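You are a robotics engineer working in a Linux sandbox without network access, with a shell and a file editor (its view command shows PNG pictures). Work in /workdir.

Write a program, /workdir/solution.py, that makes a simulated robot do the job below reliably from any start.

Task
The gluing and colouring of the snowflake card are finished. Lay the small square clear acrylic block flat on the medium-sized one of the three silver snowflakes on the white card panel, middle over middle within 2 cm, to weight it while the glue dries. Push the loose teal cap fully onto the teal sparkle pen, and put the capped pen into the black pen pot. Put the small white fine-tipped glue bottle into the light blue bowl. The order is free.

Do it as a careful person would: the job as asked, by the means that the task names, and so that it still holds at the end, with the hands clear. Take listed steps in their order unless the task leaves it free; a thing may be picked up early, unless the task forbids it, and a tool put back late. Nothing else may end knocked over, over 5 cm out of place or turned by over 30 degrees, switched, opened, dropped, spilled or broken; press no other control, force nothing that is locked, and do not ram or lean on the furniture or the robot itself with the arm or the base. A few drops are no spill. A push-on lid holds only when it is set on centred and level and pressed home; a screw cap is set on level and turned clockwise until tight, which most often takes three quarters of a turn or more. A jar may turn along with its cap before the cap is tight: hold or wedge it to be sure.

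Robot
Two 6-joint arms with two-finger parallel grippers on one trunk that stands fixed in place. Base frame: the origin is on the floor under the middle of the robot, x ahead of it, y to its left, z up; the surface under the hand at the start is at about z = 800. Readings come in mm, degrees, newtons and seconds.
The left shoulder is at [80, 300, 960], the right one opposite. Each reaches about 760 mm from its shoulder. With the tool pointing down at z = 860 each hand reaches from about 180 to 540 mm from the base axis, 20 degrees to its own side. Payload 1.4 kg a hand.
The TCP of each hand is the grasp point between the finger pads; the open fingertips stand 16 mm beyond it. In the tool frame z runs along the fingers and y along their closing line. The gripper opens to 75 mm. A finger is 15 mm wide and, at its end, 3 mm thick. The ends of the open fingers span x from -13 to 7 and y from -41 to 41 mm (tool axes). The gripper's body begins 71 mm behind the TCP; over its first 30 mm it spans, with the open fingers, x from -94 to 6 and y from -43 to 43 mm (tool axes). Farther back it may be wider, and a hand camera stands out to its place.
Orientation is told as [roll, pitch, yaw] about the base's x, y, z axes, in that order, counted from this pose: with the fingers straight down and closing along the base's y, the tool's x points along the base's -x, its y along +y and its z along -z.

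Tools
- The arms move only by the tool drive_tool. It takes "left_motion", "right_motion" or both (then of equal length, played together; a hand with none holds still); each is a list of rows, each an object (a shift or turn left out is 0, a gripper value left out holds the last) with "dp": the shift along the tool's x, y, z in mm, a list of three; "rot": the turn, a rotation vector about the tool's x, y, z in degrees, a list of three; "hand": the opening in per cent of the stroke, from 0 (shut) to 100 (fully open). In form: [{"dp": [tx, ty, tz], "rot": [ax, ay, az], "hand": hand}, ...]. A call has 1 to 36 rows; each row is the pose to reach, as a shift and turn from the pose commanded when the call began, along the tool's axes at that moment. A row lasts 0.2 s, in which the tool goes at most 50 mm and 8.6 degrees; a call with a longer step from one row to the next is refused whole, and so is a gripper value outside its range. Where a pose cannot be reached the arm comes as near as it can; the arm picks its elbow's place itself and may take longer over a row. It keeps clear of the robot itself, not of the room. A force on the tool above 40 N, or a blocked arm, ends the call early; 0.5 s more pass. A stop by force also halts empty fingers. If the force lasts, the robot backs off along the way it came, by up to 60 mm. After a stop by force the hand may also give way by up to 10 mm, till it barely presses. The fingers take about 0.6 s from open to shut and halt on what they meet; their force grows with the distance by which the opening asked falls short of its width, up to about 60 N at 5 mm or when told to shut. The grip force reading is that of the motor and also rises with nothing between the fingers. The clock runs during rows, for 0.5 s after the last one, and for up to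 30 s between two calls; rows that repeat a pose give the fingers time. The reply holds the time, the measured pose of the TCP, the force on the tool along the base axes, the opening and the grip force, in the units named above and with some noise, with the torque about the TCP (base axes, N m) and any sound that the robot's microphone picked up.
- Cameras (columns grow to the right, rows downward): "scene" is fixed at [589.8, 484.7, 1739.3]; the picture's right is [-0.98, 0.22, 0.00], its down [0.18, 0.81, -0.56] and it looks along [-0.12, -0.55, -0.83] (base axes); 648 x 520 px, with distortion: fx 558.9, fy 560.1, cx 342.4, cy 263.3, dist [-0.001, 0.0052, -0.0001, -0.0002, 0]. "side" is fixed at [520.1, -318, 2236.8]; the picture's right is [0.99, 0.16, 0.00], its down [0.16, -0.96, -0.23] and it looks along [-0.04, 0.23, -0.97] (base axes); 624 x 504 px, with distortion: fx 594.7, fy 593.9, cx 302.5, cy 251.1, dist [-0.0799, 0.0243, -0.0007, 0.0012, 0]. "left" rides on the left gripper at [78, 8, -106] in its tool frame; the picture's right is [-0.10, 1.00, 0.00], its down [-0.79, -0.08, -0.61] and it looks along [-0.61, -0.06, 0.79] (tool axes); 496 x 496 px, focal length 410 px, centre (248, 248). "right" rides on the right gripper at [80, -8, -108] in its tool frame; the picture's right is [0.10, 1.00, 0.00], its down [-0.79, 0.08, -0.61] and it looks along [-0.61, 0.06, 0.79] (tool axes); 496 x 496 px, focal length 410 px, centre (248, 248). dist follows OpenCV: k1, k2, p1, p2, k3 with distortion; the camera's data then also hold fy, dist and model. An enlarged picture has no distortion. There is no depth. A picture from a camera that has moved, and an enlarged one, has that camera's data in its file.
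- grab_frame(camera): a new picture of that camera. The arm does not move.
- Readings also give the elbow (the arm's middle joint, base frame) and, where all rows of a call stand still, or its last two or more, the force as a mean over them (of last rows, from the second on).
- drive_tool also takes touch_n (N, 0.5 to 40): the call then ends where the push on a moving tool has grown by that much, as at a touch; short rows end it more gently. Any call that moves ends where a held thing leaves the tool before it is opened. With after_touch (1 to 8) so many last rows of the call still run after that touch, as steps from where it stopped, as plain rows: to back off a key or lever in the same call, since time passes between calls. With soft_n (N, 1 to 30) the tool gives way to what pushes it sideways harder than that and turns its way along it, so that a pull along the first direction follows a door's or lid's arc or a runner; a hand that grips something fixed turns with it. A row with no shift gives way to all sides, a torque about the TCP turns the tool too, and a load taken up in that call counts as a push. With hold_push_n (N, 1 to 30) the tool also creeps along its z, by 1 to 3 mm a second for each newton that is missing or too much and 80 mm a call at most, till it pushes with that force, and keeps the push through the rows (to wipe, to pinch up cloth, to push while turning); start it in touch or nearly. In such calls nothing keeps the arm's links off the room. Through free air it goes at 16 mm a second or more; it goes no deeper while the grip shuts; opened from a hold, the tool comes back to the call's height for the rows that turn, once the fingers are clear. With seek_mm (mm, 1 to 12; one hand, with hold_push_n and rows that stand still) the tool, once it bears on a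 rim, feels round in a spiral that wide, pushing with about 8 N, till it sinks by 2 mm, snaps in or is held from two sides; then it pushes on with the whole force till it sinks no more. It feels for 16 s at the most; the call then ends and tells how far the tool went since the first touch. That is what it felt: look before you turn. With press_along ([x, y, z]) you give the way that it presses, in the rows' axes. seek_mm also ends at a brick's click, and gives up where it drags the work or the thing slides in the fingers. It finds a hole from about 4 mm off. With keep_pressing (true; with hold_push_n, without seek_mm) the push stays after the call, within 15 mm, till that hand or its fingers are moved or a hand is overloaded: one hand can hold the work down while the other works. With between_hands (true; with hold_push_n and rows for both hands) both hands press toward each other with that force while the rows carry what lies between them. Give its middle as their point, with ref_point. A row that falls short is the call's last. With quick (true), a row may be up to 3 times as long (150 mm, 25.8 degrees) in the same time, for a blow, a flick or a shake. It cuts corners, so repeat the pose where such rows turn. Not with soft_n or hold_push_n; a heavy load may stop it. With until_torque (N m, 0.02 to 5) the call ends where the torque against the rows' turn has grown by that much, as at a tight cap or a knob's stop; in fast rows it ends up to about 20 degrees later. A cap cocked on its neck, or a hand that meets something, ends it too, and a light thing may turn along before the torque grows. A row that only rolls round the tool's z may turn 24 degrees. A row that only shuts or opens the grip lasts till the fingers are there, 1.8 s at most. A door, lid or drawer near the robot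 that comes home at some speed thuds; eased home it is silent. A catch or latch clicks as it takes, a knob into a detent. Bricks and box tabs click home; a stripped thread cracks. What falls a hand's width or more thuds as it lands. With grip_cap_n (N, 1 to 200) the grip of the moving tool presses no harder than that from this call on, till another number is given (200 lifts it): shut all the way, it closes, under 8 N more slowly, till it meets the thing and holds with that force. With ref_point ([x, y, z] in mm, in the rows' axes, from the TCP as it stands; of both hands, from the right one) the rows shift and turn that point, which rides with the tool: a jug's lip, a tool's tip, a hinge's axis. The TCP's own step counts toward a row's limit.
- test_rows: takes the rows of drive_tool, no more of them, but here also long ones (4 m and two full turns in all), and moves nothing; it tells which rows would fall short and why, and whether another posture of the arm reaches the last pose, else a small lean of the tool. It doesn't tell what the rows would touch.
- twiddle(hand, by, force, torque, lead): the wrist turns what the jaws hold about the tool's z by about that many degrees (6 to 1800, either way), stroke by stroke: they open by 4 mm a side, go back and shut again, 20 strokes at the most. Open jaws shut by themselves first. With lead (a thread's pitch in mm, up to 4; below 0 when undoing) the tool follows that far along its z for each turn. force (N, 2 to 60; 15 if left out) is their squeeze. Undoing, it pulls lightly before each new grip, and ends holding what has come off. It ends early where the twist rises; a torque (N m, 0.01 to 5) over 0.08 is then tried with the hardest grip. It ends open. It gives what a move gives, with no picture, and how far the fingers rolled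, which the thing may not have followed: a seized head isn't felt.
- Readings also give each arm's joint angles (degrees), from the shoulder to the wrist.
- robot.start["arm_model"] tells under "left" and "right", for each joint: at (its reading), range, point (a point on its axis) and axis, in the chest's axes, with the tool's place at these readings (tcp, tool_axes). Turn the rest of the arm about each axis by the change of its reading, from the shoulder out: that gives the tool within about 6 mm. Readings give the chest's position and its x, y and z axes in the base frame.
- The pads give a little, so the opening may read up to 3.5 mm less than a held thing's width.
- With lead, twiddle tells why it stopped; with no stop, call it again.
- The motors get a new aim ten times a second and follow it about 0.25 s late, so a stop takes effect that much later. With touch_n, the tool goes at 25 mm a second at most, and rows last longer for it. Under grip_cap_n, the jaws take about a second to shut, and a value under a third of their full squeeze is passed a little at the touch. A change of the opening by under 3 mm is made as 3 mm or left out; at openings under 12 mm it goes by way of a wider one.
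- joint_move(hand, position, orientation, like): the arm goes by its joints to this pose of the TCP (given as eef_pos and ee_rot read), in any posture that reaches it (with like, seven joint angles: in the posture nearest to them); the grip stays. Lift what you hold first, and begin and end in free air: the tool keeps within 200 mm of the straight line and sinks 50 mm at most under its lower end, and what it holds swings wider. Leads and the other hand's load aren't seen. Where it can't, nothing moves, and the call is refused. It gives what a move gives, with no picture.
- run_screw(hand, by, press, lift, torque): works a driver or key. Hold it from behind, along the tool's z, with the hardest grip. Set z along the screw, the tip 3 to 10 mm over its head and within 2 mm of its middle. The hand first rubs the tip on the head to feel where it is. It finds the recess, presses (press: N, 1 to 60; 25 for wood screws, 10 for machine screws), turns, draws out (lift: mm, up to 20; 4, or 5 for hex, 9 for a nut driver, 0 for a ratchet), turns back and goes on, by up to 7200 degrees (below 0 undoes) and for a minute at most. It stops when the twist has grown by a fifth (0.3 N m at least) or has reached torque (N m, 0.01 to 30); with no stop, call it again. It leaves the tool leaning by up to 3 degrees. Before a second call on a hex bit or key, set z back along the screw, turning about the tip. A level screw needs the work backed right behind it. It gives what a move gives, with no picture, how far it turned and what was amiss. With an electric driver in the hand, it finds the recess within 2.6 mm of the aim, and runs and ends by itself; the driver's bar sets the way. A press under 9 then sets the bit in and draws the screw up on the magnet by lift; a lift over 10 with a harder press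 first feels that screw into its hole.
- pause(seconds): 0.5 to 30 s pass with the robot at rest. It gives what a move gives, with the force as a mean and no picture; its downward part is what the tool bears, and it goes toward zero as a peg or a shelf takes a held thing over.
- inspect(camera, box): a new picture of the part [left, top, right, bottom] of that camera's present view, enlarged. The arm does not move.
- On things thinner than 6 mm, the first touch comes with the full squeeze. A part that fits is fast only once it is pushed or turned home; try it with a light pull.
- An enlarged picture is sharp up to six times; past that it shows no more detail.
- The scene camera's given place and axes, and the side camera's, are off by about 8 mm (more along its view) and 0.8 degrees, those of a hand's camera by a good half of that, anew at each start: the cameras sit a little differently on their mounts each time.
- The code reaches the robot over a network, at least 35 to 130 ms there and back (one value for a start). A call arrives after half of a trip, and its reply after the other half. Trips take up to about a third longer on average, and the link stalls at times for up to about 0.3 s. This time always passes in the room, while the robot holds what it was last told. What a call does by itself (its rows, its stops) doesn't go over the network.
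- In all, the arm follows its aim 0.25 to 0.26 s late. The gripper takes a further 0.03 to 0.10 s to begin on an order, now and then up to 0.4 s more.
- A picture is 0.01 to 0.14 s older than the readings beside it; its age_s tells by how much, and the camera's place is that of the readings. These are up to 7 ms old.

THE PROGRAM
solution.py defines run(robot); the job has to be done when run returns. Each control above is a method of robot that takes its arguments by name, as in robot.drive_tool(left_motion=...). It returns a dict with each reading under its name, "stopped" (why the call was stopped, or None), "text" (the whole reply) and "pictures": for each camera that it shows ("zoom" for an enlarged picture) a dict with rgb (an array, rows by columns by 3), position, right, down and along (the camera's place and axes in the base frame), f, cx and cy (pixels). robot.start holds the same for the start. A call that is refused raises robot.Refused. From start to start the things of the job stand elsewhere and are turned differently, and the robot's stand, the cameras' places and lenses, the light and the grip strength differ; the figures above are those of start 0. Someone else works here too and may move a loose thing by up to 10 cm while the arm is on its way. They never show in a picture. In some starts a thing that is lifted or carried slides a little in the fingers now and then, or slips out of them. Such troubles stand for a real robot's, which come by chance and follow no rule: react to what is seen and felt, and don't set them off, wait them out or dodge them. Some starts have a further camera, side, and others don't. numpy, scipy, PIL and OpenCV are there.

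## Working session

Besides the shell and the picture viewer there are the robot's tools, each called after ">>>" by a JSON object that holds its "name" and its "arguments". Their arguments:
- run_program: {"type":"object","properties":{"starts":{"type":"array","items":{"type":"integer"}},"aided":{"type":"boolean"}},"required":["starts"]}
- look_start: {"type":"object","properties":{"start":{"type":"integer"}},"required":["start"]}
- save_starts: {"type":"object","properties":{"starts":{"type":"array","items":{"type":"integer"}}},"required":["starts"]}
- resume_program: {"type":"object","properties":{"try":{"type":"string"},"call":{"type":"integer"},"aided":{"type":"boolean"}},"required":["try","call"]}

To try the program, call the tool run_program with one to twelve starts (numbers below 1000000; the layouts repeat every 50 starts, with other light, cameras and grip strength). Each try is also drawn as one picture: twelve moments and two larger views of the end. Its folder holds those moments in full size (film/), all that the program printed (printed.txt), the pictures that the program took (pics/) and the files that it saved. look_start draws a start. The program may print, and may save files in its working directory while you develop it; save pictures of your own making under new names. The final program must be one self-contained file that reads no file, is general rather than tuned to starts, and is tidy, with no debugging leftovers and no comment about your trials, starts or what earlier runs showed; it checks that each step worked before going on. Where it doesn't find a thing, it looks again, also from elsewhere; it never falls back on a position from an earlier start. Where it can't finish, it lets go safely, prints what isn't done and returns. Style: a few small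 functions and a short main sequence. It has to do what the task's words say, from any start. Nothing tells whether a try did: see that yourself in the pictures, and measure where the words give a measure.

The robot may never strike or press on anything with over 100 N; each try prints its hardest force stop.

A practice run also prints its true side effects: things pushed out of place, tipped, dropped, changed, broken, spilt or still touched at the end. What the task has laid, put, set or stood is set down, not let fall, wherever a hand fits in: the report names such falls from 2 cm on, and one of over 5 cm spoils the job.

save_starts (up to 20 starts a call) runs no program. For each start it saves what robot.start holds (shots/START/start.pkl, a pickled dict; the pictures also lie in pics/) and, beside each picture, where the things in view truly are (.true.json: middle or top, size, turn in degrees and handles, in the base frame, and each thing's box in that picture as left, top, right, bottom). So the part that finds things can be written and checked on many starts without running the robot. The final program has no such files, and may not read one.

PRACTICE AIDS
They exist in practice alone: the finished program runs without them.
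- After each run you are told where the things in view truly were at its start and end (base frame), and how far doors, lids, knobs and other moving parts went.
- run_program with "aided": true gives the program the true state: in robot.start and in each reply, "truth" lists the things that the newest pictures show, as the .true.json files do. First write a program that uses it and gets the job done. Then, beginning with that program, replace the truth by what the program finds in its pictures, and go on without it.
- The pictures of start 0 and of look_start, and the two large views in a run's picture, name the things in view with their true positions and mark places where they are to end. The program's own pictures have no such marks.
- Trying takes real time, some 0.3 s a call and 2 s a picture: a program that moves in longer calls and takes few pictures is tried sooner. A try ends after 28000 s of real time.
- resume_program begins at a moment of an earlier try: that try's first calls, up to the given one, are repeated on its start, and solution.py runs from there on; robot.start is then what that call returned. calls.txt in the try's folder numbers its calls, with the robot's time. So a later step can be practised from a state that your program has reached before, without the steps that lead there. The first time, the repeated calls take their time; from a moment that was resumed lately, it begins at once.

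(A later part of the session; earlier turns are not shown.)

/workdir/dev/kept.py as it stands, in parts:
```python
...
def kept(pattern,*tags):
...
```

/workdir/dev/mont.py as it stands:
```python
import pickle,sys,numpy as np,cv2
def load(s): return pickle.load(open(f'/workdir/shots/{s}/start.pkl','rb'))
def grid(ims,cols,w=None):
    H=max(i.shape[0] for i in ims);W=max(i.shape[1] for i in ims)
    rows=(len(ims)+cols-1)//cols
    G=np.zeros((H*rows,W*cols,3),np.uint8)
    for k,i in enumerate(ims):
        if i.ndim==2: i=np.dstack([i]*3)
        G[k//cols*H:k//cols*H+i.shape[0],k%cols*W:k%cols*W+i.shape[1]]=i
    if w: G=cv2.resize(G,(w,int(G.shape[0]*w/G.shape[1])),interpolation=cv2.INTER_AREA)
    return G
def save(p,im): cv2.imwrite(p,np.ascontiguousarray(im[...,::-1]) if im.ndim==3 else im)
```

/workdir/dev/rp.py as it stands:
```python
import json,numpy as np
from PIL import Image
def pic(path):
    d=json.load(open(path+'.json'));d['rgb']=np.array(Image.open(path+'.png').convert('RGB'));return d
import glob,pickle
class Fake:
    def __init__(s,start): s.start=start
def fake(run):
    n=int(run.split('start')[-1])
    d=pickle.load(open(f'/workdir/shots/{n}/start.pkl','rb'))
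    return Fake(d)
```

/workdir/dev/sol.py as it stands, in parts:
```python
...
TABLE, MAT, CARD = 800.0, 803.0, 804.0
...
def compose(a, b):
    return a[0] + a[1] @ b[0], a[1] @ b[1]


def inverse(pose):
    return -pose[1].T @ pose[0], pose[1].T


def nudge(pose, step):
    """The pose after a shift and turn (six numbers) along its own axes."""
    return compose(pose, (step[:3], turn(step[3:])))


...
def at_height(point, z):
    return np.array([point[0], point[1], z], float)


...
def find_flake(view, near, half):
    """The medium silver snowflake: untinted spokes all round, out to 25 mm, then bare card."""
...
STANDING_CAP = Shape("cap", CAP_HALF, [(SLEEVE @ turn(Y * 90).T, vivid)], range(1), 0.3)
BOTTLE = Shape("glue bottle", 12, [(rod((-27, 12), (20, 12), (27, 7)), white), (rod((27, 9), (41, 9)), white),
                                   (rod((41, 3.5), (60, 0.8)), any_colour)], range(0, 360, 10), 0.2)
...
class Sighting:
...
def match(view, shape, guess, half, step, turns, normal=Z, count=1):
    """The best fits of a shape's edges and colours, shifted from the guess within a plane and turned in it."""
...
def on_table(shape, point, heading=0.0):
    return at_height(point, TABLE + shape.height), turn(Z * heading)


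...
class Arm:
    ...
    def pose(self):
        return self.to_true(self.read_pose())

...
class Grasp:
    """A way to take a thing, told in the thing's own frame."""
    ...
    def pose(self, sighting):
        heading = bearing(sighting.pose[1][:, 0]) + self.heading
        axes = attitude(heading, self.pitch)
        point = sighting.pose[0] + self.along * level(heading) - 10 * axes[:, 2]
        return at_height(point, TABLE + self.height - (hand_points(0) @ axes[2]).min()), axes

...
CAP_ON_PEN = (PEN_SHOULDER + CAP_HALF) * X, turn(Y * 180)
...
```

View /workdir/v/k6.png

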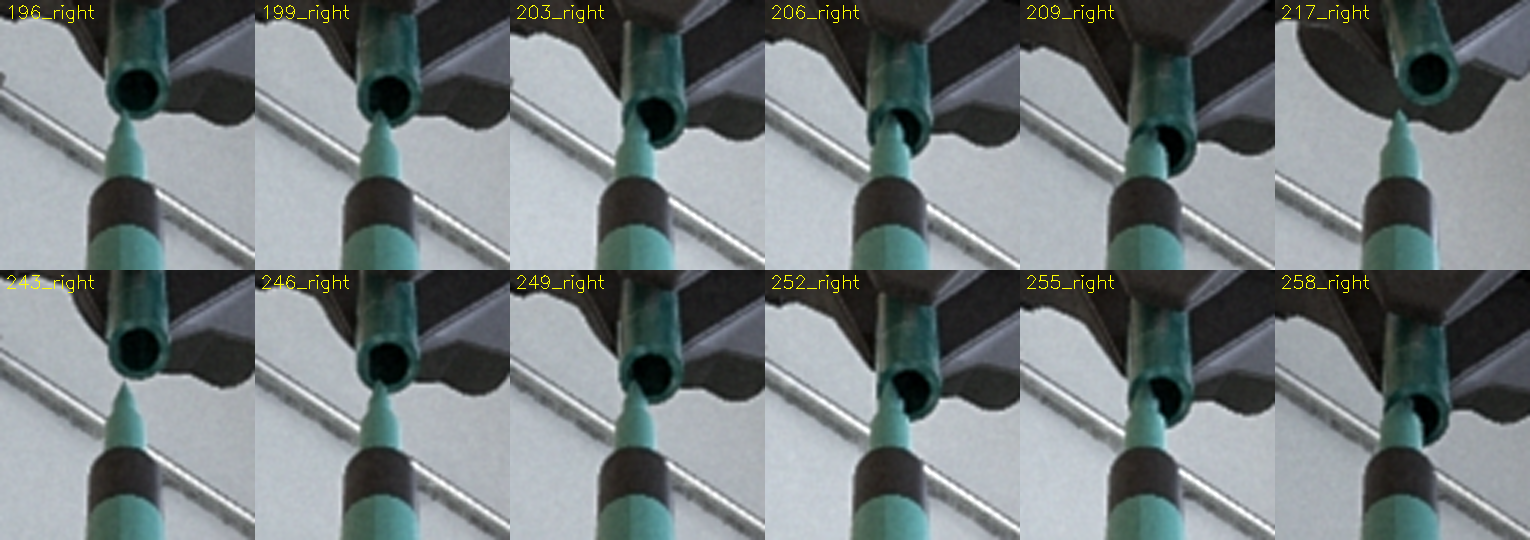

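```bash
cd /workdir && cat dev/summ.py | head -20; python3 - <<'E'
import sys;sys.path.insert(0,'dev')
from summ import truth
import numpy as np
np.set_printoptions(precision=0,suppress=True,linewidth=200)
import json,glob
rel={}
for s in range(40):
    T=[]
    for f in glob.glob(f'shots/{s}/pics/*scene.true.json')+glob.glob(f'shots/{s}/*scene*.true.json'):
        T=json.load(open(f));break
    if isinstance(T,dict): T=T.get('things') or list(T.values())[0]
    fl=[t for t in T if t['name']=='medium silver snowflake']
    if not fl: continue
    f=np.array(fl[0]['centre'])
    for t in T:
        if 'centre' in t: rel.setdefault(t['name'],[]).append(np.r_[np.array(t['centre'])-f*[1,1,0],t.get('yaw',0)])
for n,v in rel.items():
    v=np.array(v);print(f'{n:32s}',len(v),np.median(v,0),v.min(0)[:2],v.max(0)[:2])
E
```

```text
import json,pickle,glob,sys,os
def truth(s):
    T={}
    for f in sorted(glob.glob(f'/workdir/shots/{s}/pics/*.true.json')):
        for t in json.load(open(f))['things']:
            if t['name'] in('pen','pencil','marker pen'): T.setdefault('inpot',{})[tuple(t['centre'])]=t
            else: T[t['name']]=t
    return T
if __name__=='__main__':
  names=set()
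  for s in range(0,20):
    T=truth(s); d=pickle.load(open(f'/workdir/shots/{s}/start.pkl','rb'))
    names|=set(T)
    o=f'{s} {"S" if "side" in d["pictures"] else "-"} '
    for n,k in [('small acrylic block','blk'),('medium silver snowflake','fl'),('teal sparkle pen','pen'),('teal pen cap','cap'),('pen pot','pot'),('fine-tip glue bottle','glue'),('blue sorting bowl','bowl')]:
        t=T.get(n)
        o+=f" {k}:"+(f"{t['centre'][0]:.0f},{t['centre'][1]:.0f},{t['centre'][2]:.0f}/{t['yaw']:.0f}/{t['tilt']:.0f}" if t else 'None')
    print(o, len(T.get('inpot',[])))
  print(names)
small acrylic block              40 [-203.  -36.  805.    1.] [-277.  -70.] [-143.   57.]
medium silver snowflake          40 [  0.   0. 804. -88.] [0. 0.] [0. 0.]
teal sparkle pen                 40 [-232.   96.  806.  -90.] [-232.   96.] [-232.   96.]
pen pot                          40 [-235.  298.  849.   32.] [-312.  220.] [-172.  394.]
fine-tip glue bottle             40 [-152. -123.  812.  -90.] [-152. -123.] [-152. -123.]
blue sorting bowl                40 [-243. -286.  821.   12.] [-318. -385.] [-151. -184.]
pen                              120 [-246.  298.  875.   -6.] [-340.  192.] [-148.  409.]
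marker pen                       40 [-232.  298.  871.   18.] [-319.  219.] [-171.  411.]
pencil                           79 [-251.  291.  889.    1.] [-334.  200.] [-144.  407.]
silver sparkle pen               32 [ -63. -371.  806.   95.] [ -63. -371.] [ -63. -371.]
glue nozzle                      19 [-112. -123.  812.  -90.] [-112. -123.] [-112. -123.]
silver pen cap                   27 [ -58. -427.  806.   95.] [ -58. -427.] [ -58. -427.]
teal pen cap                     38 [-167.  127.  820.  -90.] [-167.  127.] [-167.  127.]
gold sparkle pen                 8 [ -26. -375.  806.   98.] [ -26. -375.] [ -26. -375.]
large acrylic block              18 [-72. 272. 806. -82.] [-72. 272.] [-72. 272.]
white background card            12 [-57. 397. 800. -94.] [-57. 397.] [-57. 397.]
cream note card                  5 [ 28. 272. 800. -87.] [ 28. 272.] [ 28. 272.]
medium snowflake die             2 [ -82. -528.  800.  -90.] [ -82. -528.] [ -82. -528.]
```

View /workdir/start0/pics/000_scene.png

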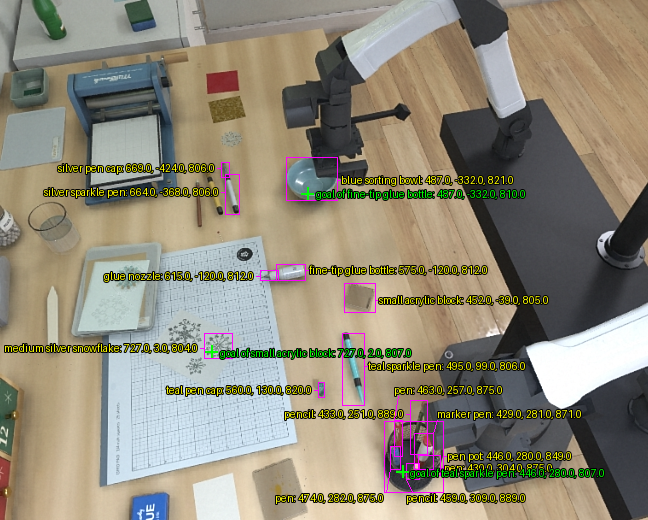

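```bash
cd /workdir && cp -r src /tmp/src_025 && cat > dev/k7.py <<'E'
from kept import *
# bottle-in-bowl scores: full / empty, and flake through the block
def inbowl(v,c):
    return max(match(v,BOTTLE,(at_height(c,TABLE+z),np.eye(3)),20,1.5,BOTTLE.turns)[0].score for z in (24,))
for run,tag,vs,T,*m in kept('02[345]_*','bottle','confirm'):
    if tag=='confirm' and m[0]!='bowl': continue
    c=np.array(T['blue sorting bowl']['centre']);b=T['fine-tip glue bottle']
    print(run,tag,round(inbowl(vs[0],c),2),np.array(b['centre'])-at_height(c,800),b['tilt'])
for run,tag,vs,T,laid,flake in kept('02[345]_*','block'):
    f,s=find_flake(vs[0],flake,40);print(run,f-flake,round(s,3))
E
cd dev && python3 k7.py; cd ..; python3 - <<'E'
import sys;sys.path.insert(0,'/workdir/dev')
from sol import *
s=Sighting(STANDING_CAP,on_table(STANDING_CAP,[0,0]));p=Grasp(None,0,61,0,0,24).pose(s)
h=compose(inverse(p),s.pose);h=nudge(h,np.r_[0,0,0,Y*90]);print(h[0],h[1][:,0]);pen=compose(h,inverse(CAP_ON_PEN));print(pen[0],pen[1][:,0],(np.array([-3,0,10])-pen[0])@pen[1][:,0])
E
grep -h heard runs/025_start5/log.txt | head -3
```

```text
023_start0 confirm 0.01 [-2.  5. 80.] 80
023_start0 bottle 0.59 [-1.  1. 27.] 73
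023_start0 bottle 0.28 [-1.  1. 27.] 73
024_start1 confirm 0.04 [ 0. -4. 80.] 80
024_start1 bottle 0.52 [ 0. -1. 27.] 73
024_start1 bottle 0.09 [ 0. -1. 27.] 73
024_start2 bottle 0.51 [-1.  0. 27.] 73
024_start2 bottle 0.3 [-1.  0. 27.] 73
024_start3 bottle 0.44 [-1.  2. 27.] 74
024_start3 bottle 0.23 [-1.  2. 27.] 74
024_start4 bottle 0.45 [-2.  0. 27.] 73
024_start4 bottle 0.25 [-2.  0. 27.] 73
024_start5 bottle 0.2 [-1.  0. 27.] 74
024_start5 bottle 0.21 [-1.  0. 27.] 74
024_start6 bottle 0.53 [-1.  1. 27.] 73
024_start6 bottle 0.25 [-1.  1. 27.] 73
025_start2 confirm 0.04 [-2.  2. 79.] 80
025_start2 bottle 0.55 [-6.  2. 30.] 80
025_start2 bottle 0.37 [-6.  2. 30.] 80
025_start4 confirm 0.02 [-4. -2. 78.] 84
025_start4 bottle 0.62 [-6. -4. 31.] 82
025_start4 bottle 0.27 [-6. -4. 31.] 82
025_start5 confirm 0.01 [-4. -1. 79.] 80
025_start5 bottle 0.65 [-5. -1. 30.] 79
025_start5 bottle 0.27 [-5. -1. 30.] 79
025_start6 confirm 0.01 [-3.  1. 81.] 80
025_start6 bottle 0.6 [-6. -1. 30.] 79
025_start6 bottle 0.33 [-6. -1. 30.] 79
025_start7 confirm 0.01 [ 0.  0. 84.] 79
025_start7 bottle 0.58 [-4. -4. 30.] 79
025_start7 bottle 0.29 [-4. -4. 30.] 79
025_start8 confirm 0.02 [-3.  0. 79.] 85
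025_start8 bottle 0.58 [-7.  0. 31.] 82
025_start8 bottle 0.23 [-7.  0. 31.] 82
023_start0 [-25.  15.   0.] 0.035
023_start0 [ 15. -34.   0.] 0.025
024_start1 [-3. -1.  0.] 0.049
024_start5 [ 14. -36.   0.] 0.025
025_start4 [-1. -1.  0.] 0.053
[ 6.12866534  0.         21.05640496] [0.48480962 0.         0.87461971]
[33.52040889  0.         70.47241841] [-0.48480962  0.         -0.87461971] 70.59581444529967
```

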